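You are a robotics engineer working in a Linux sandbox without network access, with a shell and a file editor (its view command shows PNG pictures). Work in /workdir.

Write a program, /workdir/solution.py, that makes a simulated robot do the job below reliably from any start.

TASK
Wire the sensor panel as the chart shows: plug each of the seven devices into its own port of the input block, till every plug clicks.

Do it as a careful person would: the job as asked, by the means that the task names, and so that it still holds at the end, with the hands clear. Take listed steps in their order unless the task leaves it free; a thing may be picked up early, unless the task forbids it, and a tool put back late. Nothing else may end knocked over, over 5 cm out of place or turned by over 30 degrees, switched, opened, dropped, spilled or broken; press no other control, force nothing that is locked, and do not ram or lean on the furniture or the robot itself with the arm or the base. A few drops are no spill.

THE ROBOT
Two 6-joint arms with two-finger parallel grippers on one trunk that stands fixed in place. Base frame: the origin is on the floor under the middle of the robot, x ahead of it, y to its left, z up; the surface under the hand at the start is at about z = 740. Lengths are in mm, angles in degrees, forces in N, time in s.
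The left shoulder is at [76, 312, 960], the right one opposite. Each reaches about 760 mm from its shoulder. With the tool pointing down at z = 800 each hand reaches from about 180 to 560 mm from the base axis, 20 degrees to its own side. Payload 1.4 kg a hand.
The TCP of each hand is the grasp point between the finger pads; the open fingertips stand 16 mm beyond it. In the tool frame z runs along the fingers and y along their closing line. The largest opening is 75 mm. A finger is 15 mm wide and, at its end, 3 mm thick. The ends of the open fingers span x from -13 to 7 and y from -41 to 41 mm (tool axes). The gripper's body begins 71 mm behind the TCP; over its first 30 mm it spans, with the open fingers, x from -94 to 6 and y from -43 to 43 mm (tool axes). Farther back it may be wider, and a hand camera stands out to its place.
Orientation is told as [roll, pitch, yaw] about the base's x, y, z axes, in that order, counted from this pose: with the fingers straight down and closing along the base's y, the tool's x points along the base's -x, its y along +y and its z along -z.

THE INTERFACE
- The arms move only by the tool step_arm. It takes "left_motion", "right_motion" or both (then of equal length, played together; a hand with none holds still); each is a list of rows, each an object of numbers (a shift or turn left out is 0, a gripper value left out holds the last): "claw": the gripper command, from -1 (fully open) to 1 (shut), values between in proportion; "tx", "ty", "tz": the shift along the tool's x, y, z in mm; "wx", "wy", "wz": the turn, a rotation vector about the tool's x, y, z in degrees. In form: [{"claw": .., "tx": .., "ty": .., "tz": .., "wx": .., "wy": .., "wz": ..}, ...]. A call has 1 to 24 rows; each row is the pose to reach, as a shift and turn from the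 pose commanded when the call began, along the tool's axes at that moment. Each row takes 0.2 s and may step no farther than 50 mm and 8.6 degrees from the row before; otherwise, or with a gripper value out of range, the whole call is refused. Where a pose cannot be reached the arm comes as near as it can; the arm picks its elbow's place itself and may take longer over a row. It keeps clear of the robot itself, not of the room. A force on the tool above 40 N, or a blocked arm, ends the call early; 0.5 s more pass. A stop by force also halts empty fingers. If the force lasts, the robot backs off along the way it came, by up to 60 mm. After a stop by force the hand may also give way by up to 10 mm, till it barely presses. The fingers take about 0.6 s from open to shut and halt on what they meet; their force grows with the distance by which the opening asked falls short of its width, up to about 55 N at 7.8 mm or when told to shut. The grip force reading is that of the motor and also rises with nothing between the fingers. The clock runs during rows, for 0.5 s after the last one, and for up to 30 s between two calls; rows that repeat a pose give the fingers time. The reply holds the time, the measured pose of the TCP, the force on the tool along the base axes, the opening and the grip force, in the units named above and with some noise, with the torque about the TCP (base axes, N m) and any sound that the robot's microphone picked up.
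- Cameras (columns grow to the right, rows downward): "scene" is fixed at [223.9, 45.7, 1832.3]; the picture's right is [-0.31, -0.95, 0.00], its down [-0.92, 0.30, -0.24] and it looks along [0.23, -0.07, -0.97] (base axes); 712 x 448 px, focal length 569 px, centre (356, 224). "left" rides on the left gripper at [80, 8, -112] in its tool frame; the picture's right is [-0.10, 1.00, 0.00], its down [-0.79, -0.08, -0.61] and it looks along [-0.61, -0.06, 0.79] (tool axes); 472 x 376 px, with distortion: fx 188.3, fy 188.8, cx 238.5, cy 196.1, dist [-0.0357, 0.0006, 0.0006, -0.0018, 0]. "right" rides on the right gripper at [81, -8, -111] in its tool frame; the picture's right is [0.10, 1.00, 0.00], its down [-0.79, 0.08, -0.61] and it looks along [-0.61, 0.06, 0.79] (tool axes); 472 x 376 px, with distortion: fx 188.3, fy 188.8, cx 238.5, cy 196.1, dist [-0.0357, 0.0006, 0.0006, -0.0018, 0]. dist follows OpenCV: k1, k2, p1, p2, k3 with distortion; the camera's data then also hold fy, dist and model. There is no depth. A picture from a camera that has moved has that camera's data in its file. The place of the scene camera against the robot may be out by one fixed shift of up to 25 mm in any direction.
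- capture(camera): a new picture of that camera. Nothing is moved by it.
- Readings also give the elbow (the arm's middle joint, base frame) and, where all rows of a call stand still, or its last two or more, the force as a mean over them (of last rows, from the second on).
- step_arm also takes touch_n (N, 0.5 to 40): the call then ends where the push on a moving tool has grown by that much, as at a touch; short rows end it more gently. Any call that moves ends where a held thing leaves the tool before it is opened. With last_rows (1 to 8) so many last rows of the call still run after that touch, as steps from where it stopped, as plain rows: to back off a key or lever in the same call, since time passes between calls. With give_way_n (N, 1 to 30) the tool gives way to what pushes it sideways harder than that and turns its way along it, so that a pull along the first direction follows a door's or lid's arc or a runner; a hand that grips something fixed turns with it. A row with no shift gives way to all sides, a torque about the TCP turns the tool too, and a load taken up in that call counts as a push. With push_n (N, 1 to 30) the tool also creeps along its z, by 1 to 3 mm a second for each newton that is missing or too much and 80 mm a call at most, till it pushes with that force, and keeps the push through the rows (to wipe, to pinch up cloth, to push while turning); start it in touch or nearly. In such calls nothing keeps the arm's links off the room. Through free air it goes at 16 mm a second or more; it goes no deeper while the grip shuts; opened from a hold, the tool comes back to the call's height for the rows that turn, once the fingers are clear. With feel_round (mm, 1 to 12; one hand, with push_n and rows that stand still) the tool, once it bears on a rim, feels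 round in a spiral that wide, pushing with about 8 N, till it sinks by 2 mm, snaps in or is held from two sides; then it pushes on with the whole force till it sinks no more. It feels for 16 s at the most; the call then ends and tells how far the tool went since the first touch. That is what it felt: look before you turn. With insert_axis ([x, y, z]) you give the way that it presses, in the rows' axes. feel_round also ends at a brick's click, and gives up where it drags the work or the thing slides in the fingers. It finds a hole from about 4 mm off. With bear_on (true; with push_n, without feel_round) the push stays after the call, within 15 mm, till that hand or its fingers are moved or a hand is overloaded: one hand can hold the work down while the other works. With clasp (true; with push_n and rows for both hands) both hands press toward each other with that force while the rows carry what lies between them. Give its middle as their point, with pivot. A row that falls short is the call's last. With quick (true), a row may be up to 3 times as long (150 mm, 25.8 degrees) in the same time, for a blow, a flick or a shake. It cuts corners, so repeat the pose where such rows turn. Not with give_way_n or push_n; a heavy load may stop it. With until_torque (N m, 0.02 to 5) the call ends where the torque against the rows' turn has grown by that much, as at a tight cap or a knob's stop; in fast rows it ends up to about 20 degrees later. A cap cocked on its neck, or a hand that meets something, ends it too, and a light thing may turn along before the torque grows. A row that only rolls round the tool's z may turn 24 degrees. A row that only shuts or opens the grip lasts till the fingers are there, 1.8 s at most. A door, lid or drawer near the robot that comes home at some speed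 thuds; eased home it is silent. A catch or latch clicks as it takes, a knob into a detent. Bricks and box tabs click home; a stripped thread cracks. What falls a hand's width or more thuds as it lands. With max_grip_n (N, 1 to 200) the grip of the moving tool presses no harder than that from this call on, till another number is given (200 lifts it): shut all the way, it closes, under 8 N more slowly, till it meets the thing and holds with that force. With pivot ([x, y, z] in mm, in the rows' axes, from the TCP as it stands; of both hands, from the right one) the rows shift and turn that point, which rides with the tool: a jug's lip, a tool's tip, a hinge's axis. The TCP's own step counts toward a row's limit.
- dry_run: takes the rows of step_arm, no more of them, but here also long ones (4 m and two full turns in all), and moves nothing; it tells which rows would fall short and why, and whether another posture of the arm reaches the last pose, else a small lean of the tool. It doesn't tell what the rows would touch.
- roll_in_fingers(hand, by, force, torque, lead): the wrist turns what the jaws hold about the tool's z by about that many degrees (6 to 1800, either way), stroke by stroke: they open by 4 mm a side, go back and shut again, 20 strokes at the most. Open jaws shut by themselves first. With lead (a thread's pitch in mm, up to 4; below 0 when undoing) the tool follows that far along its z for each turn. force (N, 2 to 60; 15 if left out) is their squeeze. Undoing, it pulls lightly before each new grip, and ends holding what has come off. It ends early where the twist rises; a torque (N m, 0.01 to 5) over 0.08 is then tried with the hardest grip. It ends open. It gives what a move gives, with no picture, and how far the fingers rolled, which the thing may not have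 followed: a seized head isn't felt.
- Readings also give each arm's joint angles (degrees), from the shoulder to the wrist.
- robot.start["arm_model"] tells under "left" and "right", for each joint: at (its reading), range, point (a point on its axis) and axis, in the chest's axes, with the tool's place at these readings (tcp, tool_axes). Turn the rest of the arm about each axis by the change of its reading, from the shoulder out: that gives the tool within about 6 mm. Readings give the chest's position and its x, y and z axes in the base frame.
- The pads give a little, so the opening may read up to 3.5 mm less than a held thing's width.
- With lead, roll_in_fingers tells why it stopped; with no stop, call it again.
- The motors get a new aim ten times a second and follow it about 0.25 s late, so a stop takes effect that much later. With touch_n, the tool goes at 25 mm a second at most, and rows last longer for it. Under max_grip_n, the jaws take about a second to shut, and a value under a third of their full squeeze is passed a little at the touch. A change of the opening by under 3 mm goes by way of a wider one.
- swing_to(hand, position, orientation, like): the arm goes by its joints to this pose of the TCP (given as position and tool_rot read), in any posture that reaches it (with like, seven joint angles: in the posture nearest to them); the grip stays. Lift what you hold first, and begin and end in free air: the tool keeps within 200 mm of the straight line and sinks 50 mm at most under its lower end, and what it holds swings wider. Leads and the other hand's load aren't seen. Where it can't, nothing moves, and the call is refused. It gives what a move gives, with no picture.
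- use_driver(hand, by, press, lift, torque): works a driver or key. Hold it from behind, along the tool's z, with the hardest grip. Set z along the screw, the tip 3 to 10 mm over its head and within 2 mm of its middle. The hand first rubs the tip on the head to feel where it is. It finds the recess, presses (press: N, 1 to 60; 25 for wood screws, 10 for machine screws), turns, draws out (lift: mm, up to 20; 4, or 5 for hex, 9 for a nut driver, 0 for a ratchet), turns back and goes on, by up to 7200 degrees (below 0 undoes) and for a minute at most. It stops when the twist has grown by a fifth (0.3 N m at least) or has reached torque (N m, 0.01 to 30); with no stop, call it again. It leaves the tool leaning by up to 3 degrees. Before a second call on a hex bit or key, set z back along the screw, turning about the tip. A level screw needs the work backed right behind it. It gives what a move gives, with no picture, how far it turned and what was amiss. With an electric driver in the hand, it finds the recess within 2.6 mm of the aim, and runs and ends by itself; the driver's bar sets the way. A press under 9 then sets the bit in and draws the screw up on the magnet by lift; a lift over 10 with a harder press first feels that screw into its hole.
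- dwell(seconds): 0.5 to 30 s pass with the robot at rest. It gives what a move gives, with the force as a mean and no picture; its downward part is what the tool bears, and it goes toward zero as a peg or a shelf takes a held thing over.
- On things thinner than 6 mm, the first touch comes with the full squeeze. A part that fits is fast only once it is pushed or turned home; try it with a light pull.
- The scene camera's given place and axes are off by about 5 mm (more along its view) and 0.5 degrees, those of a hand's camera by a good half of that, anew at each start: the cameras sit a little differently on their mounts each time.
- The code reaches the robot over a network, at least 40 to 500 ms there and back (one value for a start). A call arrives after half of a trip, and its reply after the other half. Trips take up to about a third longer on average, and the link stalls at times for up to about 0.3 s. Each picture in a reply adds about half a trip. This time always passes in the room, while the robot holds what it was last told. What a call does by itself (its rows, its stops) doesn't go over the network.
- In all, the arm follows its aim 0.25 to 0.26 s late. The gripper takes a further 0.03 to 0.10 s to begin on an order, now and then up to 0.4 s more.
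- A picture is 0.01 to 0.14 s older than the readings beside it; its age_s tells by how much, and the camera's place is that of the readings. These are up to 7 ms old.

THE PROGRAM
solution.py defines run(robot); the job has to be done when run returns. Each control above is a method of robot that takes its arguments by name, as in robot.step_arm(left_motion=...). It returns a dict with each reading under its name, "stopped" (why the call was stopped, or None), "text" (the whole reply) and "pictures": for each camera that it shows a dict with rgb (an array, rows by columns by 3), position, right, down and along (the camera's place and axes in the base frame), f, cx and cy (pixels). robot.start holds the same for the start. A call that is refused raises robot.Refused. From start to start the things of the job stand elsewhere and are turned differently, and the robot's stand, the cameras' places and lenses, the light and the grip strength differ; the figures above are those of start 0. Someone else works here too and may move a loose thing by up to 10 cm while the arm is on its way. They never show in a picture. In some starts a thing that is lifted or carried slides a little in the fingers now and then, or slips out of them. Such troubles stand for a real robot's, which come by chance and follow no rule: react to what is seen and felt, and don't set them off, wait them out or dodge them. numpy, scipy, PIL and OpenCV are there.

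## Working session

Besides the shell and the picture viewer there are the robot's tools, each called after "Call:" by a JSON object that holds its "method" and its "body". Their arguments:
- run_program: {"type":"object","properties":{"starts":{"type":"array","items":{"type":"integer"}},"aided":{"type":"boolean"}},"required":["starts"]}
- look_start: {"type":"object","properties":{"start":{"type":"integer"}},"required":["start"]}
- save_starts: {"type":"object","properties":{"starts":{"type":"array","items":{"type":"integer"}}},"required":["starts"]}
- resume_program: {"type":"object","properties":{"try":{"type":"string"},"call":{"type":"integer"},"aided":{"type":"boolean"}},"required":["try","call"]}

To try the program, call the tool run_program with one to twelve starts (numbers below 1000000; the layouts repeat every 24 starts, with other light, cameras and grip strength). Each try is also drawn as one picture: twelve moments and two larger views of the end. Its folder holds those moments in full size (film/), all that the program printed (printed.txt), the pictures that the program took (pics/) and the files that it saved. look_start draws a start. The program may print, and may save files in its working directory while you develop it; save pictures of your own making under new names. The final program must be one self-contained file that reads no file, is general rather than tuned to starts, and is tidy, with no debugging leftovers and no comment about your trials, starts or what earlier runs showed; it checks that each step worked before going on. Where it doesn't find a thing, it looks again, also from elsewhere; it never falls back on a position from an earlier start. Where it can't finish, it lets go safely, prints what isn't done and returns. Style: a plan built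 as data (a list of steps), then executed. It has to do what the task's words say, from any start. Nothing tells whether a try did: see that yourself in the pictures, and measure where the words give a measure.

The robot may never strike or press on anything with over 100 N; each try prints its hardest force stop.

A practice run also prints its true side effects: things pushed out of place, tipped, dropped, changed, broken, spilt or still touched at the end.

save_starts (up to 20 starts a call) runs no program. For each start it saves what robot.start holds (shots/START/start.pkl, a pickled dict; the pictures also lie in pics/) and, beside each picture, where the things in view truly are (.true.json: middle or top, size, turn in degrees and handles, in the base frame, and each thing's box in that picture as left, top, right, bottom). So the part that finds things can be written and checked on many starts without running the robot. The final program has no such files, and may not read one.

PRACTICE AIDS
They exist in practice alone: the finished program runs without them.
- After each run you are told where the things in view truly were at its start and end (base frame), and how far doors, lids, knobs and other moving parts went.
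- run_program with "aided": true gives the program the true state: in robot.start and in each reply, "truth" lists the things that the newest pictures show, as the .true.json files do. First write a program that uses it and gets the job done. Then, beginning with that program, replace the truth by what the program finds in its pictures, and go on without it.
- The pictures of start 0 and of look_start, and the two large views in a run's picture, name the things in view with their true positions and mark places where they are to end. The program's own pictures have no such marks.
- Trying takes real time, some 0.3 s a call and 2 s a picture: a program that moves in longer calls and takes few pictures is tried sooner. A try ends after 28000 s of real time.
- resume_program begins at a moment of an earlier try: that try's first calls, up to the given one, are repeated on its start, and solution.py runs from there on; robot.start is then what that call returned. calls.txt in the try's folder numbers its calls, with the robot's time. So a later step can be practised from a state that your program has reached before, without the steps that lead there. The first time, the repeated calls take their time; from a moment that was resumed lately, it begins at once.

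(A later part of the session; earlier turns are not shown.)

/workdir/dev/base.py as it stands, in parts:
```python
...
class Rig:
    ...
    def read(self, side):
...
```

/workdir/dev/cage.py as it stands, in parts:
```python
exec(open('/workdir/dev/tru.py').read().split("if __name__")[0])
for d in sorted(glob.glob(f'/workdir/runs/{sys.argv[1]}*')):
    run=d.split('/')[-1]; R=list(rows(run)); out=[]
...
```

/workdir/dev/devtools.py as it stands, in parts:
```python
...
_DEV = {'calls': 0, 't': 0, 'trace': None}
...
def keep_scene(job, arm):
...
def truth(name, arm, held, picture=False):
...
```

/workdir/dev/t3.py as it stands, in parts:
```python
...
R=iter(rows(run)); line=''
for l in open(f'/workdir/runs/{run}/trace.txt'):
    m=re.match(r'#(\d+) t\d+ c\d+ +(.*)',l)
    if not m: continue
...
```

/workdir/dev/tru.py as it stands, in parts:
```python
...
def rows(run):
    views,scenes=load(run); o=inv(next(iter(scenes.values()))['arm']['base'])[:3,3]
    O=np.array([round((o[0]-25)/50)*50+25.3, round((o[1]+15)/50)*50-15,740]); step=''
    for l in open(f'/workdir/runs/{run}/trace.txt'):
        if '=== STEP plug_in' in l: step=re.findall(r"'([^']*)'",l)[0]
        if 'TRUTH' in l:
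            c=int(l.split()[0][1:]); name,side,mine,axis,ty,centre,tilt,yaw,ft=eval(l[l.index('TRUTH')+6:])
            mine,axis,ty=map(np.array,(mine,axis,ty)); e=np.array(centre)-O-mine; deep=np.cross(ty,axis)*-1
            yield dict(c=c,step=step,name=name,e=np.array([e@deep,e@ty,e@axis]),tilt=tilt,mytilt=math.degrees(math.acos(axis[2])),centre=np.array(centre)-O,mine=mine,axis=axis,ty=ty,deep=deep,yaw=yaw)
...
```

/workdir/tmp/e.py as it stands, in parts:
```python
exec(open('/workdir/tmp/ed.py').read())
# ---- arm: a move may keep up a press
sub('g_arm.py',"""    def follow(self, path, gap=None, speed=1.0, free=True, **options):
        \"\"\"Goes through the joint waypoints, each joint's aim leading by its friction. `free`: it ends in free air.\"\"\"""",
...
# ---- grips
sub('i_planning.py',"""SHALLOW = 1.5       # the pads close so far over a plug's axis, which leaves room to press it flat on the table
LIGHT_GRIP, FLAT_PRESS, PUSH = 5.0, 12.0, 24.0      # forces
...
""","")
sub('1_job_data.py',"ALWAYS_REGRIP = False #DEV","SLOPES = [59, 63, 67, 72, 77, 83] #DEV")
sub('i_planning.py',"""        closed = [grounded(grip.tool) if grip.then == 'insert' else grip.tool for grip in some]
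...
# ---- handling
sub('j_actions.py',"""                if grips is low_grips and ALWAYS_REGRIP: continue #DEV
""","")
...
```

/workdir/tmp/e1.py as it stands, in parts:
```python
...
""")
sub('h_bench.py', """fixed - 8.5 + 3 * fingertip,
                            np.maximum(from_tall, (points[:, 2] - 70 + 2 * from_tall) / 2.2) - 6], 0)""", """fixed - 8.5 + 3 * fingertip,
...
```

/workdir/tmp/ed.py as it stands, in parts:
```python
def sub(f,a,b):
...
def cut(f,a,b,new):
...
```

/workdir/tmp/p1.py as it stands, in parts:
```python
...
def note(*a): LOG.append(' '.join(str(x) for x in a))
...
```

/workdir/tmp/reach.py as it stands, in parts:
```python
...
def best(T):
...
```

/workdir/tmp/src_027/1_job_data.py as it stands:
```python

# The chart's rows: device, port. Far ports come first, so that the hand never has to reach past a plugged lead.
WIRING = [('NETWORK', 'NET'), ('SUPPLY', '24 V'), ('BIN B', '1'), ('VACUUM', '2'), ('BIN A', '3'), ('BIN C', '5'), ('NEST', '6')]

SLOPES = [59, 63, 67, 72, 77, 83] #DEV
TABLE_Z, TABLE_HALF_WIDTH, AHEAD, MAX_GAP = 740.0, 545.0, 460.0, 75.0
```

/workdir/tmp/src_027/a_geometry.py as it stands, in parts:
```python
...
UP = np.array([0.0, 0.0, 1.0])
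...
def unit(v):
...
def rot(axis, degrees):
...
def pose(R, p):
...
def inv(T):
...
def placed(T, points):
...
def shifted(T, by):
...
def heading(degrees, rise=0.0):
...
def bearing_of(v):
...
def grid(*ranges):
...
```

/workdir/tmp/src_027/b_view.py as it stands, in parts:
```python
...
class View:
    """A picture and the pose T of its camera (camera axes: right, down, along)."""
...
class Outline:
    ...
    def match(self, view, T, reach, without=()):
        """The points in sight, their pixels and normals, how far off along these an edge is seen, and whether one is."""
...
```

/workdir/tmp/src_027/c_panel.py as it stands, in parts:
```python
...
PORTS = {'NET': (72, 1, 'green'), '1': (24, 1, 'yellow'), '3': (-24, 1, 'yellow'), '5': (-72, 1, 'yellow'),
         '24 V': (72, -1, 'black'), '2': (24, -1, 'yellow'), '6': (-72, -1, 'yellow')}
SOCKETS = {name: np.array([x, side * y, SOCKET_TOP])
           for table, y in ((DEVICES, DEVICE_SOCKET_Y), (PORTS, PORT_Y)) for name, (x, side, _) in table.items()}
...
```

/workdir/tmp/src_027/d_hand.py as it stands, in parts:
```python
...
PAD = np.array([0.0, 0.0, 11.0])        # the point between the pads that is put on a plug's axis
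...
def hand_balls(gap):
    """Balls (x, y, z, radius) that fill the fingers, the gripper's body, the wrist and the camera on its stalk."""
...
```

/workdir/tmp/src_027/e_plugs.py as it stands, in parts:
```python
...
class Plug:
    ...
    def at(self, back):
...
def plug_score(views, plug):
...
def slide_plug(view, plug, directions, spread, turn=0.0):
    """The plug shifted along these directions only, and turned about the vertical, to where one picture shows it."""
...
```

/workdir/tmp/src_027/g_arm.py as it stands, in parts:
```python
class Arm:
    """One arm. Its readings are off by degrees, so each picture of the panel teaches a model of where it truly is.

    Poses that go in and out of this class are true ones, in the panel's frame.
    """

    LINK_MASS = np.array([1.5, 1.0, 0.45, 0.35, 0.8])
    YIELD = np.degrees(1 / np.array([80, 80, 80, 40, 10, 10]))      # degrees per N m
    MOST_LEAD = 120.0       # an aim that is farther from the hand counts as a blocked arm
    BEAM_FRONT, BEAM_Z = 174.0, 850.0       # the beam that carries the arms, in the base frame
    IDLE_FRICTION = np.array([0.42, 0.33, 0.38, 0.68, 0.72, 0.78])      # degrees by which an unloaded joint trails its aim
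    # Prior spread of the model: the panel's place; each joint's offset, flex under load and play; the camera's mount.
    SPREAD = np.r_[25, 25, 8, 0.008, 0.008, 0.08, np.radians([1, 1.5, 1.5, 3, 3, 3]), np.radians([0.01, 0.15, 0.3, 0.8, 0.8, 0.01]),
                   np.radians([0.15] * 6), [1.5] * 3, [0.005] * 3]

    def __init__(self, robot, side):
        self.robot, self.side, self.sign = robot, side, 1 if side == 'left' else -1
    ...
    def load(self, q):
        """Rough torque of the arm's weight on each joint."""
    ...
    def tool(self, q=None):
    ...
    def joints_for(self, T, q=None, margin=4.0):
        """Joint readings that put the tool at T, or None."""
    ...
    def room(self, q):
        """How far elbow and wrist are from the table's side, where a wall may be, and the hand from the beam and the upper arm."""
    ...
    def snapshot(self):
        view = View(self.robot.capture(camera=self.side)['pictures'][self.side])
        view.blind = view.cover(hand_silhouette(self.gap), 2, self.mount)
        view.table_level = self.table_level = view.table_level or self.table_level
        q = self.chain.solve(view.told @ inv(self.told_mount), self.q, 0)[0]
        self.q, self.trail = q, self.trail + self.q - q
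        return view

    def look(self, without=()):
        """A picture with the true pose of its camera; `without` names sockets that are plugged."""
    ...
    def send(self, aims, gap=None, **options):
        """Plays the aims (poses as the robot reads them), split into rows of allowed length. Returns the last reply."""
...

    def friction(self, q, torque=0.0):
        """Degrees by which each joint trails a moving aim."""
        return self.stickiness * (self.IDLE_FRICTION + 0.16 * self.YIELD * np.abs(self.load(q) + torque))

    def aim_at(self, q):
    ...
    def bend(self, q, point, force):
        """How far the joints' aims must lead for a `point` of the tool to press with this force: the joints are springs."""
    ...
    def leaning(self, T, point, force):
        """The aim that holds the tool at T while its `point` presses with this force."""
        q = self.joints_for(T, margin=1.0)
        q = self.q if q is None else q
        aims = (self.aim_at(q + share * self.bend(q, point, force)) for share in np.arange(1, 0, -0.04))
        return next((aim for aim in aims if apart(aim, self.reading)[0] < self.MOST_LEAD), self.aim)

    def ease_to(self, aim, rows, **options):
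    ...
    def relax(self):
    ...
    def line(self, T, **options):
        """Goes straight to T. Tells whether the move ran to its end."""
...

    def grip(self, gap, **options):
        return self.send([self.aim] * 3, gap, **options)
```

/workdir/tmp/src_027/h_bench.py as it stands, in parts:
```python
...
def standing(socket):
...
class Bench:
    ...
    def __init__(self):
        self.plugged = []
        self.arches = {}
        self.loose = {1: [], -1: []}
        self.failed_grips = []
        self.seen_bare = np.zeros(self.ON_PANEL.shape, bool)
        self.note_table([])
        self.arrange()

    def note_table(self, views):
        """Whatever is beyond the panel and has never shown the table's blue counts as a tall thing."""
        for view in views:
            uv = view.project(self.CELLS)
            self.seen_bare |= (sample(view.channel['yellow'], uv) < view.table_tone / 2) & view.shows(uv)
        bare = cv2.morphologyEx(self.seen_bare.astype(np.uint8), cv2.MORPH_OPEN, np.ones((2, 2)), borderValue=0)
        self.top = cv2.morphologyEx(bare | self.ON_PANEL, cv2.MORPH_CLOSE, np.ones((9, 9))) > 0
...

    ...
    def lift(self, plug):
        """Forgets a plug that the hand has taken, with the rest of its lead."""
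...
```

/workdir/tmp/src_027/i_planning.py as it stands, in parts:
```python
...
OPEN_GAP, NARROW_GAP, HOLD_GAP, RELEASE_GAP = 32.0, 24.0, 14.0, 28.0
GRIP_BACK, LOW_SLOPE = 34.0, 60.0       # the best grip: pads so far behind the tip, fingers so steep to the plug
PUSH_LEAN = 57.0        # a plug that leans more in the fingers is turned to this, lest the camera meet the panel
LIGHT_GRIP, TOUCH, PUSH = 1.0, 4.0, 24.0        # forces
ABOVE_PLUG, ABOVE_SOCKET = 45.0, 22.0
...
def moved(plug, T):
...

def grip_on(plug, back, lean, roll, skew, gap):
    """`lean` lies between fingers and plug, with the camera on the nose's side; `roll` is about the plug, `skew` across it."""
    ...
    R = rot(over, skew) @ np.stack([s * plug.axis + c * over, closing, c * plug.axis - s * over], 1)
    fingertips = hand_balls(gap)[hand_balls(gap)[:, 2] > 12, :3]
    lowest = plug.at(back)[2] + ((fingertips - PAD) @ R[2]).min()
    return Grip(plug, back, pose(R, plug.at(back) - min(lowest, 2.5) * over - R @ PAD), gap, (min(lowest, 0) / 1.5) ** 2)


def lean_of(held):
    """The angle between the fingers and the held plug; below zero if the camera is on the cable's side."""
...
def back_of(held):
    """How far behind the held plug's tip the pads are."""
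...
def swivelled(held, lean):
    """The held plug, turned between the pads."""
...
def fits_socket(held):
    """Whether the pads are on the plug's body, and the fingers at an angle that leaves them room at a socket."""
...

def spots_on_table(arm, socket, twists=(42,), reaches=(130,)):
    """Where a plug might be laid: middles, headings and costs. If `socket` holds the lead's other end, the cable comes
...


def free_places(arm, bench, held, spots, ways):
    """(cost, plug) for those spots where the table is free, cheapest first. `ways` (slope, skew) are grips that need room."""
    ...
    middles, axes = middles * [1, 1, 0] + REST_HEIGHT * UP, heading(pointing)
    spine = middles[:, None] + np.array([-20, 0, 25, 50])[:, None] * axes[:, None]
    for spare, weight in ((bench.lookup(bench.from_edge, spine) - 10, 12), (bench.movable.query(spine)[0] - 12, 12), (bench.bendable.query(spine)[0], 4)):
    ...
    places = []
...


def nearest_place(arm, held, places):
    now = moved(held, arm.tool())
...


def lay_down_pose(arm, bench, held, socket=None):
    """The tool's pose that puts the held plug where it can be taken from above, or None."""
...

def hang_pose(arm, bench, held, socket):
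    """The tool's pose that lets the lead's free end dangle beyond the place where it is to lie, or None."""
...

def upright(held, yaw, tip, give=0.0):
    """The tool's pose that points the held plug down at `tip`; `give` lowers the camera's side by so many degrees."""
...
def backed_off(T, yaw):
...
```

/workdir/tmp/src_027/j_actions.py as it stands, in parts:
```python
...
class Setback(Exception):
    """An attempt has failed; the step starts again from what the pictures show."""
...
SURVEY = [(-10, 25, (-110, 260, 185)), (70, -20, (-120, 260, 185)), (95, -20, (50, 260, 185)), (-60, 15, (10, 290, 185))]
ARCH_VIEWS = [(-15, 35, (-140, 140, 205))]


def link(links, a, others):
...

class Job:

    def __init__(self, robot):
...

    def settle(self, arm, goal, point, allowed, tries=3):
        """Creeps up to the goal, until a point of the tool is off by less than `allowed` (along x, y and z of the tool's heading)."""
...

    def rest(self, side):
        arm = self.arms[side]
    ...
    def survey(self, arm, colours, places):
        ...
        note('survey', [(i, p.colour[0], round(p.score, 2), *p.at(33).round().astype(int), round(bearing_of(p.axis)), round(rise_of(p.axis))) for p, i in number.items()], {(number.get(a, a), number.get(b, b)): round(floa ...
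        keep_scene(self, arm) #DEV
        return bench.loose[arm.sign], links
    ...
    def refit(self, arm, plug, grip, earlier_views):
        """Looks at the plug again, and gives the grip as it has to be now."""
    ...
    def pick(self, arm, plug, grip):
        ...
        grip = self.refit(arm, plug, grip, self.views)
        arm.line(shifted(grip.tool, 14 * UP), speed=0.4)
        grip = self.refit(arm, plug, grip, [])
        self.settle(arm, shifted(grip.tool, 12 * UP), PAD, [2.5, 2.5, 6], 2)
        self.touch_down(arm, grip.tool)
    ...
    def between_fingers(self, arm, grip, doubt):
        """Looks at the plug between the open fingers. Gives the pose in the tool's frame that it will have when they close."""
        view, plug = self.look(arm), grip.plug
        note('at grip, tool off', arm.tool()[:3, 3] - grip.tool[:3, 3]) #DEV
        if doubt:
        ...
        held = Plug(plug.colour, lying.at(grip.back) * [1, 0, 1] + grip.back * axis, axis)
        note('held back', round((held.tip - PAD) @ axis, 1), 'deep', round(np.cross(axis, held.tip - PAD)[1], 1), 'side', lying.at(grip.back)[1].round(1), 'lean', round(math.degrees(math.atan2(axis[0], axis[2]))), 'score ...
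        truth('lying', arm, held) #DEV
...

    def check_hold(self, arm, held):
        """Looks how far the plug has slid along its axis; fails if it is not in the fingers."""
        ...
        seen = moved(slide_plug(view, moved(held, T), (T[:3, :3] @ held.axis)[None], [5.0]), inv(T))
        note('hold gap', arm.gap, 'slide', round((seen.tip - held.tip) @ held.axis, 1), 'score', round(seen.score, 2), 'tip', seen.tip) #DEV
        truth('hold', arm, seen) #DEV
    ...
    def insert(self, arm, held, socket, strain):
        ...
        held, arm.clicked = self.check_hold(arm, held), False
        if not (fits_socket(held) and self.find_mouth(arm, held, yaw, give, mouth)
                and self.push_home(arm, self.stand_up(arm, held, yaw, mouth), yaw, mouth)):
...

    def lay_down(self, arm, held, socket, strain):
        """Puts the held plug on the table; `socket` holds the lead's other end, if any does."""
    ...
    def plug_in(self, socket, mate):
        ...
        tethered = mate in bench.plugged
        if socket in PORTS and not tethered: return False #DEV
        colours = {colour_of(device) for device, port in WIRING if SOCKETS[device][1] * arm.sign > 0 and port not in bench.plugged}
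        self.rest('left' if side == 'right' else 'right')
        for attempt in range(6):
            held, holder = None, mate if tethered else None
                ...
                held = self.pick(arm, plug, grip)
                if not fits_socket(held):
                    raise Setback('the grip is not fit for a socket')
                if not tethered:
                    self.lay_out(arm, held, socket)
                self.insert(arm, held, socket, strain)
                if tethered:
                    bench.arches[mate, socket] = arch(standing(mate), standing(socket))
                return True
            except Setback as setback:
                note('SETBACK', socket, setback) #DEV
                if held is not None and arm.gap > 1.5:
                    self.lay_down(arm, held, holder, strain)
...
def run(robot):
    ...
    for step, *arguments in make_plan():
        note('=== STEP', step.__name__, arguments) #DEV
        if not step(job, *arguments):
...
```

```bash
cd /workdir && cat tmp/ed.py && python3 - <<'EOF'
exec(open('/workdir/tmp/ed.py').read())
sub('1_job_data.py',"\nSLOPES = [59, 63, 67, 72, 77, 83] #DEV\n","\n")
sub('i_planning.py','''GRIP_BACK, LOW_SLOPE = 34.0, 60.0       # the best grip: pads so far behind the tip, fingers so steep to the plug
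PUSH_LEAN = 57.0        # a plug that leans more in the fingers is turned to this, lest the camera meet the panel
LIGHT_GRIP, TOUCH, PUSH = 1.0, 4.0, 24.0        # forces''','''GRIP_BACK = 34.0        # the pads go so far behind a plug's tip
SLOPES = [59, 63, 67, 72, 77, 83]       # of the fingers to the table; at less, the gripper's body meets it
PUSH_LEAN = 57.0        # a plug that leans more in the fingers is turned to this, lest the camera meet the panel
LIGHT_GRIP, TOUCH, PUSH = 1.0, 4.0, 20.0        # forces''')
sub('i_planning.py','''    fingertips = hand_balls(gap)[hand_balls(gap)[:, 2] > 12, :3]
    lowest = plug.at(back)[2] + ((fingertips - PAD) @ R[2]).min()
''','''    lowest = fingertip_height(pose(R, plug.at(back) - R @ PAD), gap)
''')
sub('i_planning.py','''def grip_on(''','''def fingertip_height(T, gap):
    balls = hand_balls(round(gap))
    return placed(T, balls[balls[:, 2] > 12, :3])[:, 2].min()


def grip_on(''')
cut('i_planning.py','def spots_on_table','def free_places','''def spots_on_table(arm, socket):
    """Where a plug might be laid: middles, headings and costs. If `socket` holds the lead's other end, the cable
    arches from it to the table and curls on from there."""
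    if socket is None:
        x, y, pointing = grid(np.arange(-130, 100, 32), np.arange(230, 431, 33), [200, 230, 260]).T
        return np.c_[x, arm.sign * y, 0 * x], arm.sign * pointing, ((pointing - 240) / 60) ** 2 + ((y - 280) / 120) ** 2
    bearing = np.arange(39, 160, 6)
    pointing = arm.sign * (bearing + 42)
    return SOCKETS[socket] + 130 * heading(arm.sign * bearing) + 61 * heading(pointing), pointing, ((bearing - 87) / 35) ** 2


''')
sub('i_planning.py','''    spine = middles[:, None]''','''    costs = costs + (np.maximum(middles[:, 0], 0) / 30) ** 2      # far off, the wrist can't bend to a plug that points back
    costs = costs + 8 * np.exp(-(cdist(middles, bench.tried_places) / 35) ** 2).sum(1)
    spine = middles[:, None]''')
sub('h_bench.py','''        self.failed_grips = []
''','''        self.forget_tries()
''')
sub('h_bench.py','''    def note_table(self''','''    def forget_tries(self):
        self.failed_grips, self.tried_places = [], np.zeros((0, 3))

    def note_table(self''')
cut('i_planning.py','def nearest_place','def hang_pose','''def lay_down_pose(arm, bench, held, socket):
    """The tool's pose that puts the held plug where it can be taken again, or None."""
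    lean, back, now = lean_of(held), back_of(held), moved(held, arm.tool())
    slope, skew = float(np.clip(lean % 180, 75, 100)), 180 * (lean < 0)
    places = free_places(arm, bench, held, spots_on_table(arm, socket), [(slope, skew), (70, 0)])
    for cost, plug in sorted(places, key=lambda place: place[0] + np.linalg.norm(place[1].tip - now.tip) / 100):
        for height in (2, 10, 20, 35):
            T = shifted(grip_on(plug, back, slope, 0, skew, OPEN_GAP).tool, height * UP)
            if bench.room([T], hand_balls(OPEN_GAP))[0, 0] > 2 and arm.joints_for(T, arm.rest) is not None:
                note('place', plug.at(33).round(), round(bearing_of(plug.axis)), round(cost, 1)) #DEV
                bench.tried_places = np.vstack([bench.tried_places, plug.at(GRIP_BACK)])
                return T
    return None


''')
# arm
sub('g_arm.py',"MOST_LEAD = 120.0 ","MOST_LEAD = 110.0 ")
sub('g_arm.py','''        aims = (self.aim_at(q + share * self.bend(q, point, force)) for share in np.arange(1, 0, -0.04))
''','''        bend = self.bend(q, point, force)
        lead = np.clip((q - self.q) / 0.5, -1, 1) * self.friction(q)
        aims = (self.aim_at(q + lead + share * bend) for share in np.arange(1, 0, -0.04))
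''')
sub('g_arm.py','''    def friction(self, q, torque=0.0):''','''    def friction(self, q):''')
sub('g_arm.py','np.abs(self.load(q) + torque)','np.abs(self.load(q))')
sub('g_arm.py','''        view = View(self.robot.capture(camera=self.side)['pictures'][self.side])
''','''        reply = self.robot.capture(camera=self.side)
        view, self.clicked = View(reply['pictures'][self.side]), self.clicked or 'snap' in reply['text']
''')
# actions
cut('j_actions.py','        arm.line(shifted(grip.tool, 14 * UP), speed=0.4)','    def check_hold','''        if not arm.line(shifted(grip.tool, 14 * UP), speed=0.4):
            raise Setback('the plug is out of reach')
        grip = self.refit(arm, plug, grip, [])
        self.settle(arm, shifted(grip.tool, 12 * UP), PAD, [2.5, 2.5, 6], 2)
        held = self.between_fingers(arm, grip, 2.0 * on_plug, self.touch_down(arm, grip.tool))
        arm.send([arm.leaning(arm.tool(), PAD, -1.5 * UP)] * 3, 0)
        arm.line(shifted(arm.tool(), 30 * UP), speed=0.5, gap=0)
        if on_plug:
            held = self.check_hold(arm, held)
        elif arm.gap < 1.5:
            raise Setback('the cable is not in the fingers')
        bench.failed_grips.pop()
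        bench.lift(plug)
        return held

    def touch_down(self, arm, goal):
        """Lowers the hand to the goal, and on till the fingertips bear on the table if that is near. Tells whether it is."""
        spare = fingertip_height(goal, arm.gap)
        for deeper in spare + np.array([5, 10, 15]) if spare < 7 else [1]:
            arm.line(shifted(goal, -deeper * UP), speed=0.2, free=False)
            if arm.tool()[2, 3] > goal[2, 3] - deeper + 3.5:
                break
        return spare < 7

    def between_fingers(self, arm, grip, doubt, on_table):
        """Looks at the plug between the open fingers. Gives the pose in the tool's frame that it will have when they close."""
        view, plug, T = self.look(arm), grip.plug, arm.tool()
        note('at grip, tool off', T[:3, 3] - grip.tool[:3, 3], 'tips', fingertip_height(T, arm.gap).round(1)) #DEV
        if T[2, 3] > grip.tool[2, 3] + 6.5:
            raise Setback('a finger stands on something')
        if doubt:
            seen = slide_plug(view, plug, unit([plug.axis, np.cross(plug.axis, UP)]), [doubt, 2.0], turn=doubt)
            plug = seen if seen.score > 0.2 else plug
        if on_table:        # the touch tells the hand's height better than the pictures do
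            T = shifted(T, -0.8 * np.clip(fingertip_height(T, arm.gap), -7, 3) * UP)
        lying = moved(plug, inv(T))
        axis = unit(lying.axis * [1, 0, 1])
        held = Plug(plug.colour, lying.at(grip.back) * [1, 0, 1] + grip.back * axis, axis)
        note('held back', round((held.tip - PAD) @ axis, 1), 'deep', round(np.cross(axis, held.tip - PAD)[1], 1), 'side', lying.at(grip.back)[1].round(1), 'lean', round(math.degrees(math.atan2(axis[0], axis[2]))), 'score', round(plug.score, 2)) #DEV
        truth('lying', arm, held) #DEV
        return held

''')
sub('j_actions.py',"view, plug, T = self.look(arm), grip.plug, arm.tool()","view, plug = self.look(arm), grip.plug\n        T = arm.tool()")
cut('j_actions.py','''        if not (fits_socket(held) and self.find_mouth''','    def lay_down(','''        if not fits_socket(held):
            raise Setback('the plug has slid in the fingers')
        fitting = Fitting(self, arm, held, yaw, mouth)
        if not (fitting.find_mouth(give) and fitting.push_home()):
            fitting.withdraw()
            raise Setback('the plug does not go in')
        bench.plugged.append(socket)
        arm.grip(RELEASE_GAP)
        arm.line(backed_off(arm.tool(), yaw), speed=0.5)

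''')
cut('j_actions.py','    def settle(','    def rest(','')
sub('g_arm.py','''    def grip(self, gap''','''    def settle(self, goal, point, allowed, tries):
        """Creeps up to the goal, until a point of the tool is off by less than `allowed` (ahead, sideways, up)."""
        across = unit(goal[:3, 1] * [1, 1, 0])
        for _ in range(tries):
            off = np.array([np.cross(across, UP), across, UP]) @ (placed(self.tool(), point) - placed(goal, point))
            note('settle', off) #DEV
            if (np.abs(off) < allowed).all():
                break
            self.line(goal, speed=0.3)

    def grip(self, gap''')
sub('j_actions.py','self.settle(arm, shifted(grip.tool','arm.settle(shifted(grip.tool')
sub('j_actions.py','Fitting(self, arm, held, yaw, mouth)','Fitting(arm, held, yaw, mouth, bench.plugged)')
sub('j_actions.py','''class Job:
''','''class Fitting:
    """Gets a held plug from just over a socket into it. Places are told from its mouth: ahead, sideways, up."""

    def __init__(self, arm, held, yaw, mouth, plugged):
        self.arm, self.held, self.yaw, self.mouth, self.plugged = arm, held, yaw, mouth, plugged

    def tip(self):
        return rot(UP, -self.yaw) @ (placed(self.arm.tool(), self.held.tip) - self.mouth)

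    def tool_for(self, tip, give=0.0, lean=None):
        held = self.held if lean is None else swivelled(self.held, lean)
        return upright(held, self.yaw, self.mouth + rot(UP, self.yaw) @ tip, give)

    def press_along(self, goal, speed):
        self.arm.line(goal, speed=speed, free=False, pressing=(self.held.tip, -TOUCH * UP))
        self.arm.look(self.plugged)

    def find_mouth(self, give):
        """The camera can't tell well how far ahead the plug is. So its nose is set on the near rim and slid on till it drops in."""
        arm = self.arm
        for behind, aside in ((7, 0), (10, 0), (4, 1.5), (7, -1.5)):
            above = self.tool_for([-behind, aside, 6], give)
            arm.line(above, speed=0.3)
            arm.look(self.plugged)
            arm.settle(above, self.held.tip, [2.5, 1.0, 2.5], 2)
            note('before', 'yaw', self.yaw, 'give', give, 'tip', self.tip()) #DEV
            truth('before', arm, self.held) #DEV
            arm.line(shifted(above, -8 * UP), speed=0.08, free=False)
            rim = self.tip()[2]
            self.press_along(self.tool_for([16 - behind, aside, rim - 0.7], give), 0.015)
            note('lowered tip', self.tip(), 'rim', rim.round(1)) #DEV
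            truth('lowered', arm, self.held) #DEV
            if self.tip()[2] < rim - 2 and self.tip()[0] < 14 - behind and abs(self.tip()[1]) < 4:
                return True
            self.withdraw()
        return False

    def told_lean(self, beyond=0.0):
        """How the plug must lean in the fingers for its nose to be so far beyond the middle of the socket."""
        T, back = self.arm.tool(), back_of(self.held)
        run = (self.mouth + beyond * heading(self.yaw) - placed(T, self.held.at(back)))[:2]
        x, _, z = [*run, -math.sqrt(max(back ** 2 - run @ run, 1))] @ T[:3, :3]
        return math.degrees(math.atan2(x, z))

    def stand_up(self, lean):
        """Raises the wrist while the socket holds the plug's nose, so that the plug turns to this lean in a light grip."""
        self.arm.grip(0, max_grip_n=LIGHT_GRIP)
        behind, depth = 4.5, self.tip()[2] - 1
        for _ in range(3):
            self.press_along(self.tool_for([-behind, 0, depth], lean=lean), 0.15)
            self.held = swivelled(self.held, self.told_lean())
            note('stood up, lean', round(lean_of(self.held)), 'tip', self.tip(), 'gap', self.arm.gap) #DEV
            truth('stood', self.arm, self.held) #DEV
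            if lean_of(self.held) < lean + 4:
                break
            behind += 0.6 * (lean_of(self.held) - lean)
        self.arm.grip(0, max_grip_n=200)

    def push(self, gives):
        """Pushes while rocking the hand to each of these angles, till the plug clicks."""
        arm = self.arm
        for give in gives:
            if not arm.clicked:
                arm.ease_to(arm.leaning(self.tool_for([0, 0, self.tip()[2] - 3], give), self.held.tip, -PUSH * UP), 8)
                note('pressed', give, 'F', _DEV['last'][arm.side + '_ft_force'], 'tip', self.tip(), arm.clicked) #DEV
                truth('pressed', arm, self.held, True) #DEV
        arm.relax()
        return arm.clicked

    def push_home(self):
        """A plug only latches upright, and how it leans in the fingers is known to a few degrees at best."""
        surprise = self.told_lean(beyond=2.0) - lean_of(self.held)
        self.held = swivelled(self.held, lean_of(self.held) + surprise * np.interp(abs(surprise), [3, 8], [0.3, 0.7]))
        note('lean', round(lean_of(self.held)), 'surprise', round(surprise)) #DEV
        if lean_of(self.held) > PUSH_LEAN + 6:
            self.stand_up(PUSH_LEAN - 2)
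        if self.push([1, 6]):
            return True
        self.stand_up(PUSH_LEAN - 9)
        return self.push([3, 9, 15, -3])

    def withdraw(self):
        """Draws the plug clear of the socket, pulling harder while it sticks."""
        arm = self.arm
        for pull in (3, 10, 18, 26):
            arm.ease_to(arm.leaning(self.tool_for([0, 0, self.tip()[2] + 6], 3), self.held.tip, pull * UP), 5)
            note('pulled', pull, self.tip()) #DEV
            if self.tip()[2] > 2:
                break
        arm.line(self.tool_for([0, 0, ABOVE_SOCKET]), speed=0.3, free=False)


class Job:
''')
cut('j_actions.py','''        if socket in PORTS and not tethered: return False #DEV''','        colours =','''        if socket in bench.plugged or socket in PORTS and not tethered:
            return socket in bench.plugged
        bench.forget_tries()
''')
sub('j_actions.py','for attempt in range(6):','for _ in range(ATTEMPTS):')
sub('j_actions.py','''ARCH_VIEWS = [(-15, 35, (-140, 140, 205))]
''','''ARCH_VIEWS = [(-15, 35, (-140, 140, 205))]
ATTEMPTS = 8
''')
sub('j_actions.py','''        keep_scene(self, arm) #DEV''','''        note('seated', {s: round(plug_score(self.views, standing(s)), 2) for s in SOCKETS if SOCKETS[s][1] * arm.sign > 0}, bench.plugged) #DEV
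        keep_scene(self, arm) #DEV''')
EOF
cat > dev/sum.py <<'EOF'
# sum.py RUNPREFIX [bad] : one line per attempt
import sys,re,glob
def nums(s): return [float(x) for x in re.findall(r'-?\d+\.?\d*(?:e-?\d+)?',s)]
bad='bad' in sys.argv
for d in sorted(glob.glob(f'/workdir/runs/{sys.argv[1]}*')):
    print('==',d.split('/')[-1],open(d+'/printed.txt').read().strip().replace('\n','; ')[-200:]); line=''; step=''; last=None; hs=0; first=True; tally=[0,0]
    def flush(end):
        global line,last
        out=f'{step} {line}{end}'; plain=end=='OK' and line.count('(')==1 and 'p' not in line and 'STOP' not in line
        tally[end!='OK']+=1
        if (line or out!=last) and not (bad and plain): print(out.replace('-0 ','0 ').replace('-0,','0,').replace('-0)','0)').replace('/-0/','/0/').replace('the grip is not fit for a socket','unfit'))
        last=out; line=''
    for l in open(d+'/trace.txt'):
        m=re.match(r'#(\d+) t\d+ c\d+ +(.*)',l)
        if not m: continue
        c,t=m.groups()
        if t.startswith('=== STEP'):
            if line: flush('OK')
            step=re.findall(r"'([^']*)'",t); step=step[0] if step else ''
        elif t.startswith('SETBACK'): flush(f'!!#{c} '+t[8+len(step)+1:])
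        elif t.startswith('chosen'): line+=f'#{c} g'+re.sub(r'[\s.]+',' ',t[6:]).replace('[ ','[').replace(' ]',']').strip()+' '; first=True
        elif t.startswith('at grip'): line+=f'z{nums(t)[-1]:.0f}'
        elif t.startswith('held back'): n=nums(t); line+=f'b{n[0]:.0f}d{n[1]:.0f}s{n[2]:.0f} '; hs=0
        elif t.startswith('hold gap'):
            n=nums(t); hs+=1
            if hs<2 or abs(n[1])>3: line+=f'h{n[0]:.0f}/{n[1]:.0f} '
        elif t.startswith('before'):
            y=nums(t[t.index('yaw'):]); line+=(f'y{y[0]:.0f}#{c}' if first else ''); first=False
        elif t.startswith('lowered'): n=nums(t); line+=f'({n[0]:.0f},{n[1]:.0f},{n[2]-n[3]:.0f})'
        elif t.startswith('stood'): line+=f'u{nums(t)[0]:.0f}'
        elif t.startswith('pressed'): line+='C' if t.endswith('True') else 'p'
        elif t.startswith('pulled'): line+='^'
        elif 'leant' in t or 'stopped in' in t: line+=f'<STOP#{c}>'
        elif 'Traceback' in t: line+=' CRASH'
    if line: flush('OK')
    print('   ok/setbacks',tally,'calls',c)
EOF
python3 build.py "CALL_LIMIT=1200" && cat tmp/p1.py | head -30
```

```text
def sub(f,a,b):
    f='/workdir/src/'+f; s=open(f).read(); assert s.count(a)==1,(f,s.count(a),a); open(f,'w').write(s.replace(a,b))
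def cut(f,a,b,new):
    "replace from a up to (not including) b"
    f='/workdir/src/'+f; s=open(f).read(); assert s.count(a)==1,(f,s.count(a),a); i=s.index(a); j=s.index(b,i+1) if b else len(s); open(f,'w').write(s[:i]+new+s[j:])
1807 lines
exec(open('/workdir/dev/prof.py').read().split("if __name__")[0])
import re
LOG=[]
def note(*a): LOG.append(' '.join(str(x) for x in a))
np.set_printoptions(legacy='1.25')
for run in sys.argv[1:]:
    views,scenes=load(run); print('==',run)
    seen=set()
    for c in sorted(scenes):
        arm,b,V=scene_state(views,scenes,c)
        key=(tuple(b.plugged),arm.side)
        if key in seen: continue
        seen.add(key)
        if len(seen)<3 or arm.side=='right' and len(seen)<5:
            print(arm.side,'stations',[None if (q:=arm.joints_for(station(arm,*p),arm.rest)) is None else round(arm.room(q)) for p in [REST]+FIRST_VIEWS+SURVEY+ARCH_VIEWS])
        half=[s for s in b.plugged if s in DEVICES and dict(WIRING)[s] not in b.plugged and SOCKETS[s][1]*arm.sign>0]
        job=Job.__new__(Job); job.bench=b
        P=b.loose[arm.sign]
        if half:
            sock=half[-1]; P=[p for p in P if p.colour==colour_of(sock)]
            P=sorted(P,key=lambda p:cdist([standing(sock).at(54)],p.cable).min())[:1]
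        else:
            dev=[d for d,_ in WIRING if d not in b.plugged and SOCKETS[d][1]*arm.sign>0][0]; sock=None
            P=[p for p in P if p.colour==colour_of(dev)]
        t=time.process_time(); LOG.clear()
        try: plug,grip=job.choose(arm,P)
        except Setback: print(c,'none'); continue
        t1=time.process_time()-t; LOG.clear()
        held=moved(plug,inv(grip.tool)); arm.q=arm.joints_for(grip.tool,arm.rest); b.lift(plug)
        t2=time.process_time()-t
```

```bash
cd /workdir && ls && wc -l src/* && cat build.py && cat src/0_head.py src/1_job_data.py src/a_geometry.py src/b_view.py
```

```text
build.py
dev
pics
runs
shots
solution.py
src
start0
tmp
   10 src/0_head.py
    5 src/1_job_data.py
   98 src/a_geometry.py
  149 src/b_view.py
   91 src/c_panel.py
   52 src/d_hand.py
  209 src/e_plugs.py
   44 src/f_chain.py
  255 src/g_arm.py
   94 src/h_bench.py
  252 src/i_planning.py
  404 src/j_actions.py
 1663 total
import glob,sys,re
src=''.join(open(f).read() for f in sorted(glob.glob('/workdir/src/*.py')))
if 'final' in sys.argv:
    src=''.join(l for l in src.splitlines(True) if not l.rstrip().endswith('#DEV'))
else:
    src+=open('/workdir/dev/devtools.py').read()
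    for a in sys.argv[1:]:
        src+='\n'+(open(a).read() if a.endswith('.py') else a)+'\n'
compile(src,'solution.py','exec')
open('/workdir/solution.py','w').write(src)
print(len(src.splitlines()),'lines')
import functools
import itertools
import math
from dataclasses import dataclass, replace

import cv2
import numpy as np
from scipy.spatial import cKDTree
from scipy.spatial.distance import cdist
from scipy.spatial.transform import Rotation

# The chart's rows: device, port. Far ports come first, so that the hand never has to reach past a plugged lead.
WIRING = [('NETWORK', 'NET'), ('SUPPLY', '24 V'), ('BIN B', '1'), ('VACUUM', '2'), ('BIN A', '3'), ('BIN C', '5'), ('NEST', '6')]

TABLE_Z, TABLE_HALF_WIDTH, AHEAD, MAX_GAP = 740.0, 545.0, 460.0, 75.0


# ---------------------------------------------------------------- geometry

UP = np.array([0.0, 0.0, 1.0])
DOWN_POSE = np.diag([-1.0, 1.0, -1.0])


def unit(v):
    v = np.asarray(v, float)
    return v / (np.linalg.norm(v, axis=-1, keepdims=True) + 1e-12)


def rot(axis, degrees):
    return cv2.Rodrigues(unit(axis) * math.radians(degrees))[0]


def rotvec(R):
    return Rotation.from_matrix(R).as_rotvec()


def pose(R, p):
    T = np.eye(4)
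    T[:3, :3], T[:3, 3] = R, p
    return T


def inv(T):
    return pose(T[:3, :3].T, -T[:3, :3].T @ T[:3, 3])


def placed(T, points):
    return np.asarray(points, float) @ T[:3, :3].T + T[:3, 3]


def shifted(T, by):
    return pose(T[:3, :3], T[:3, 3] + by)


def nudged(T, d):
    """T shifted by d[:3] (mm) and turned about its own origin by d[3:] (radians), in the outer axes."""
    return pose(cv2.Rodrigues(np.asarray(d[3:], float))[0] @ T[:3, :3], T[:3, 3] + d[:3])


def difference(A, B):
    """The nudge that takes A to B."""
    return np.r_[B[:3, 3] - A[:3, 3], rotvec(B[:3, :3] @ A[:3, :3].T)]


def between(A, B, share):
    return nudged(A, share * difference(A, B))


def apart(A, B):
    """Distance (mm) and angle (degrees) between two poses."""
    d = difference(A, B)
    return np.linalg.norm(d[:3]), math.degrees(np.linalg.norm(d[3:]))


def squared_up(columns):
    u, _, vt = np.linalg.svd(np.array(columns, float).T)
    return u @ vt


def tool_axes(yaw, tilt):
    """At yaw 0 the hand's camera is on the robot's side of the fingers; a positive tilt lowers it."""
    return rot(UP, yaw) @ rot([0, 1, 0], -tilt) @ DOWN_POSE


def glide(A, B, most_mm, most_degrees):
    """Poses from just after A to B. Roll, tilt and yaw change evenly, so the wrist never turns round the back."""
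    mm = apart(A, B)[0]
    a, b = Rotation.from_matrix([A[:3, :3] @ DOWN_POSE, B[:3, :3] @ DOWN_POSE]).as_euler('xyz', degrees=True)
    count = max(1, math.ceil(max(mm / most_mm, np.linalg.norm(b - a) / most_degrees)))
    shares = np.arange(1, count + 1)[:, None] / count
    turns = Rotation.from_euler('xyz', a + shares * (b - a), degrees=True).as_matrix() @ DOWN_POSE
    return [pose(R, p) for R, p in zip(turns, A[:3, 3] + shares * (B[:3, 3] - A[:3, 3]))]


def heading(degrees, rise=0.0):
    a, b = np.broadcast_arrays(np.radians(degrees), np.radians(rise))
    return np.stack([np.cos(a) * np.cos(b), np.sin(a) * np.cos(b), np.sin(b)], -1)


def bearing_of(v):
    return math.degrees(math.atan2(v[1], v[0]))


def rise_of(v):
    return math.degrees(math.atan2(v[2], math.hypot(v[0], v[1])))


def grid(*ranges):
    return np.stack(np.meshgrid(*ranges, indexing='ij'), -1).reshape(-1, len(ranges)).astype(float)


def ramp(value, low, high):
    return np.clip((value - low) / (high - low), 0, 1)


# ---------------------------------------------------------------- pictures

def sample(image, uv):
    flat = uv.reshape(-1, 2).astype(np.float32)
    n = len(flat)
    flat = np.concatenate([flat, np.zeros((1024 - n % 1024, 2), np.float32)]).reshape(-1, 1024, 2)
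    out = cv2.remap(image, flat, None, cv2.INTER_LINEAR, borderMode=cv2.BORDER_REPLICATE)
    return out.reshape((-1,) + image.shape[2:])[:n].reshape(uv.shape[:-1] + image.shape[2:])


class View:
    """A picture and the pose T of its camera (camera axes: right, down, along)."""

    def __init__(self, picture):
        self.rgb = np.asarray(picture['rgb'])[:, :, :3].astype(np.float32)
        self.height, self.width = self.rgb.shape[:2]
        self.focus = np.array([picture['f'], picture.get('fy', picture['f'])])
        self.centre = np.array([picture['cx'], picture['cy']])
        self.distortion = [float(k) for k in picture.get('dist', [0] * 5)]
        self.told = pose(squared_up([picture['right'], picture['down'], picture['along']]), picture['position'])
        self.T = self.told
        self.blind = np.zeros((self.height, self.width), bool)
        r, g, b = np.moveaxis(self.rgb, 2, 0)
        total = r + g + b + 40
        self.channel = {'light': 0.5 * np.log(total), 'yellow': (r + g - 2 * b) / total, 'green': 3 * (g - r) / total}
        table = self.channel['yellow'] < -0.09
        self.table_level = float(np.median(b[table])) if table.sum() > 3000 else None
        self.table_tone = float(np.percentile(self.channel['yellow'][table], 30)) if table.sum() > 3000 else -0.2
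        self.tints = {}

    def project(self, points, T=None):
        T = self.T if T is None else T
        Q = (np.asarray(points, float) - T[:3, 3]) @ T[:3, :3]
        z = np.maximum(Q[..., 2], 1e-3)
        x, y = np.clip(Q[..., 0] / z, -2.5, 2.5), np.clip(Q[..., 1] / z, -2.5, 2.5)
        k1, k2, p1, p2, _ = self.distortion
        r2 = np.minimum(x * x + y * y, 6.0)
        g = 1 + k1 * r2 + k2 * r2 * r2
        x, y = x * g + 2 * p1 * x * y + p2 * (r2 + 2 * x * x), y * g + p1 * (r2 + 2 * y * y) + 2 * p2 * x * y
        return np.stack([x, y], -1) * self.focus + self.centre

    def shows(self, uv):
        u, v = np.round(uv[..., 0]).astype(int), np.round(uv[..., 1]).astype(int)
        inside = (u >= 2) & (u < self.width - 2) & (v >= 2) & (v < self.height - 2)
        return inside & ~self.blind[np.clip(v, 0, self.height - 1), np.clip(u, 0, self.width - 1)]

    def cover(self, bodies, grow, T=None):
        """Mask of the convex bodies (each a set of points), grown by so many pixels."""
        T = self.T if T is None else T
        mask = np.zeros(self.blind.shape, np.uint8)
        for body in bodies:
            uv = self.project(body[(body - T[:3, 3]) @ T[:3, 2] > 5], T)
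            if len(uv) > 2:
                cv2.fillConvexPoly(mask, cv2.convexHull(np.round(uv).astype(np.int32)), 1)
        return cv2.dilate(mask, cv2.getStructuringElement(cv2.MORPH_ELLIPSE, (2 * grow + 1,) * 2)) > 0


class Outline:
    """Points on the edges of a known body; a camera's pose is found by laying them on a picture's edges."""

    def __init__(self):
        self.rows, self.boxes = [], []

    def add(self, point, along, out, channel, sign, faces=(UP, -UP), part=''):
        """`sign` is 1 where the channel is higher inside the body, -1 where it is lower, 0 where either may be."""
        self.rows.append((point, along, out, *faces, channel, sign, part))

    def add_box(self, low, high, channel, sign, spacing):
        low, high, eye = np.array(low, float), np.array(high, float), np.eye(3)
        self.boxes.append((low, high))
        for i, sj, sk in itertools.product(range(3), (-1, 1), (-1, 1)):
            face_j, face_k = sj * eye[(i + 1) % 3], sk * eye[(i + 2) % 3]
            count = round((high[i] - low[i]) / spacing)
            for step in range(1, count):
                point = (low + high) / 2 + (high - low) * ((step / count - 0.5) * eye[i] + (face_j + face_k) / 2)
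                self.add(point, eye[i], face_j + face_k, channel, sign, (face_j, face_k))

    def add_dark_disc(self, centre, radius, part=''):
        for out in heading(np.arange(0, 360, 30)):
            self.add(centre + radius * out, np.cross(UP, out), out, 'light', -1, part=part)

    def finish(self):
        (self.point, self.along, self.out, self.face1, self.face2,
         self.channel, self.sign, self.part) = (np.array(column) for column in zip(*self.rows))
        return self

    def distance(self, points):
        """From the body's boxes; below zero inside one."""
        points, nearest = np.ascontiguousarray(points.T, np.float32), np.inf
        for low, high in np.array(self.boxes, np.float32)[..., None]:
            beyond = np.maximum(low - points, points - high)
            nearest = np.minimum(nearest, np.sqrt((np.maximum(beyond, 0) ** 2).sum(0)) + np.minimum(beyond.max(0), 0))
        return nearest

    def hides(self, eye, points):
        points, hidden = np.ascontiguousarray(points.T, np.float32), False
        per_mm = 1 / (eye[:, None].astype(np.float32) - points + np.float32(1e-4))
        for low, high in np.array(self.boxes, np.float32)[..., None]:
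            a, b = (low + 0.3 - points) * per_mm, (high - 0.3 - points) * per_mm
            hidden = hidden | (np.maximum(np.minimum(a, b).max(0), 0) < np.minimum(np.maximum(a, b).min(0), 1))
        return hidden

    def match(self, view, T, reach, without=()):
        """The points in sight, their pixels and normals, how far off along these an edge is seen, and whether one is."""
        ray = unit(T[:3, 3] - self.point)
        f1, f2 = (ray * self.face1).sum(1), (ray * self.face2).sum(1)
        use = np.where(self.sign == 0, np.maximum(f1, f2) > 0.05, (f1 * f2 < 0) & (np.maximum(f1, f2) > 0.2))
        uv = view.project(self.point, T)
        use &= view.shows(uv) & (ray @ T[:3, 2] < -0.3) & ~np.isin(self.part, list(without))
        use[use] = ~self.hides(T[:3, 3], self.point[use])
        index, uv = np.flatnonzero(use), uv[use]
        normal = unit(view.project(self.point[index] + 0.5 * self.along[index], T) - uv)[:, ::-1] * [1, -1]
        normal *= np.sign(((view.project(self.point[index] + 0.5 * self.out[index], T) - uv) * normal).sum(1))[:, None]
        steps = np.arange(-reach - 1.5, reach + 1.6, 0.5)
        spots = uv[:, None] + normal[:, None] * steps[:, None]
        profile = np.zeros(spots.shape[:2], np.float32)
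        for name, image in view.channel.items():
            rows = self.channel[index] == name
            profile[rows] = sample(image, spots[rows])
        drop, sign = profile[:, :-4] - profile[:, 4:], self.sign[index][:, None]
        drop = np.where(sign == 0, np.abs(drop), drop * sign)
        middle = drop[:, 1:-1]
        peak = (middle >= drop[:, :-2]) & (middle > drop[:, 2:]) & (middle > 0.045)
        score = peak * np.sqrt(np.abs(middle)) * (1 - 0.5 * (steps[3:-3] / reach) ** 2)
        i, k = np.arange(len(index)), score.argmax(1)
        a, b, c = drop[i, k], drop[i, k + 1], drop[i, k + 2]
        offset = steps[k + 3] + 0.25 * (a - c) / np.minimum(a - 2 * b + c, -1e-6)
        return index, uv, normal, offset, (score[i, k] > 0) & view.shows(spots[i, k + 3])

    def track(self, view, T, reaches, spread, without=()):
        """The fitted camera pose, the share of edge points that it explains, and its information matrix."""
        start, prior = T, np.repeat(spread, 3) ** -2.0
        for reach in reaches:
            index, uv, normal, offset, found = self.match(view, T, reach, without)
            if found.sum() < 25:
                return start, 0.0, np.zeros((6, 6))
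            points, seen, normal = self.point[index[found]], (uv + normal * offset[:, None])[found], normal[found]
            now = view.project(points, T)
            error = ((seen - now) * normal).sum(1)
            J = np.stack([((view.project(points, nudged(T, d)) - now) * normal).sum(1) for d in np.eye(6) * 1e-4], 1) * 1e4
            moved, step = difference(start, T), np.zeros(6)
            for _ in range(4):
                weight = 0.5 / (1 + ((error - J @ step) / max(0.4, 0.25 * reach)) ** 2) ** 2
                information = J.T @ (J * weight[:, None])
                step = np.linalg.solve(information + np.diag(prior), J.T @ (weight * error) - prior * moved)
            T = nudged(T, step)
        return T, float((np.abs(error - J @ step) < 0.8).sum() / len(index)), information
```

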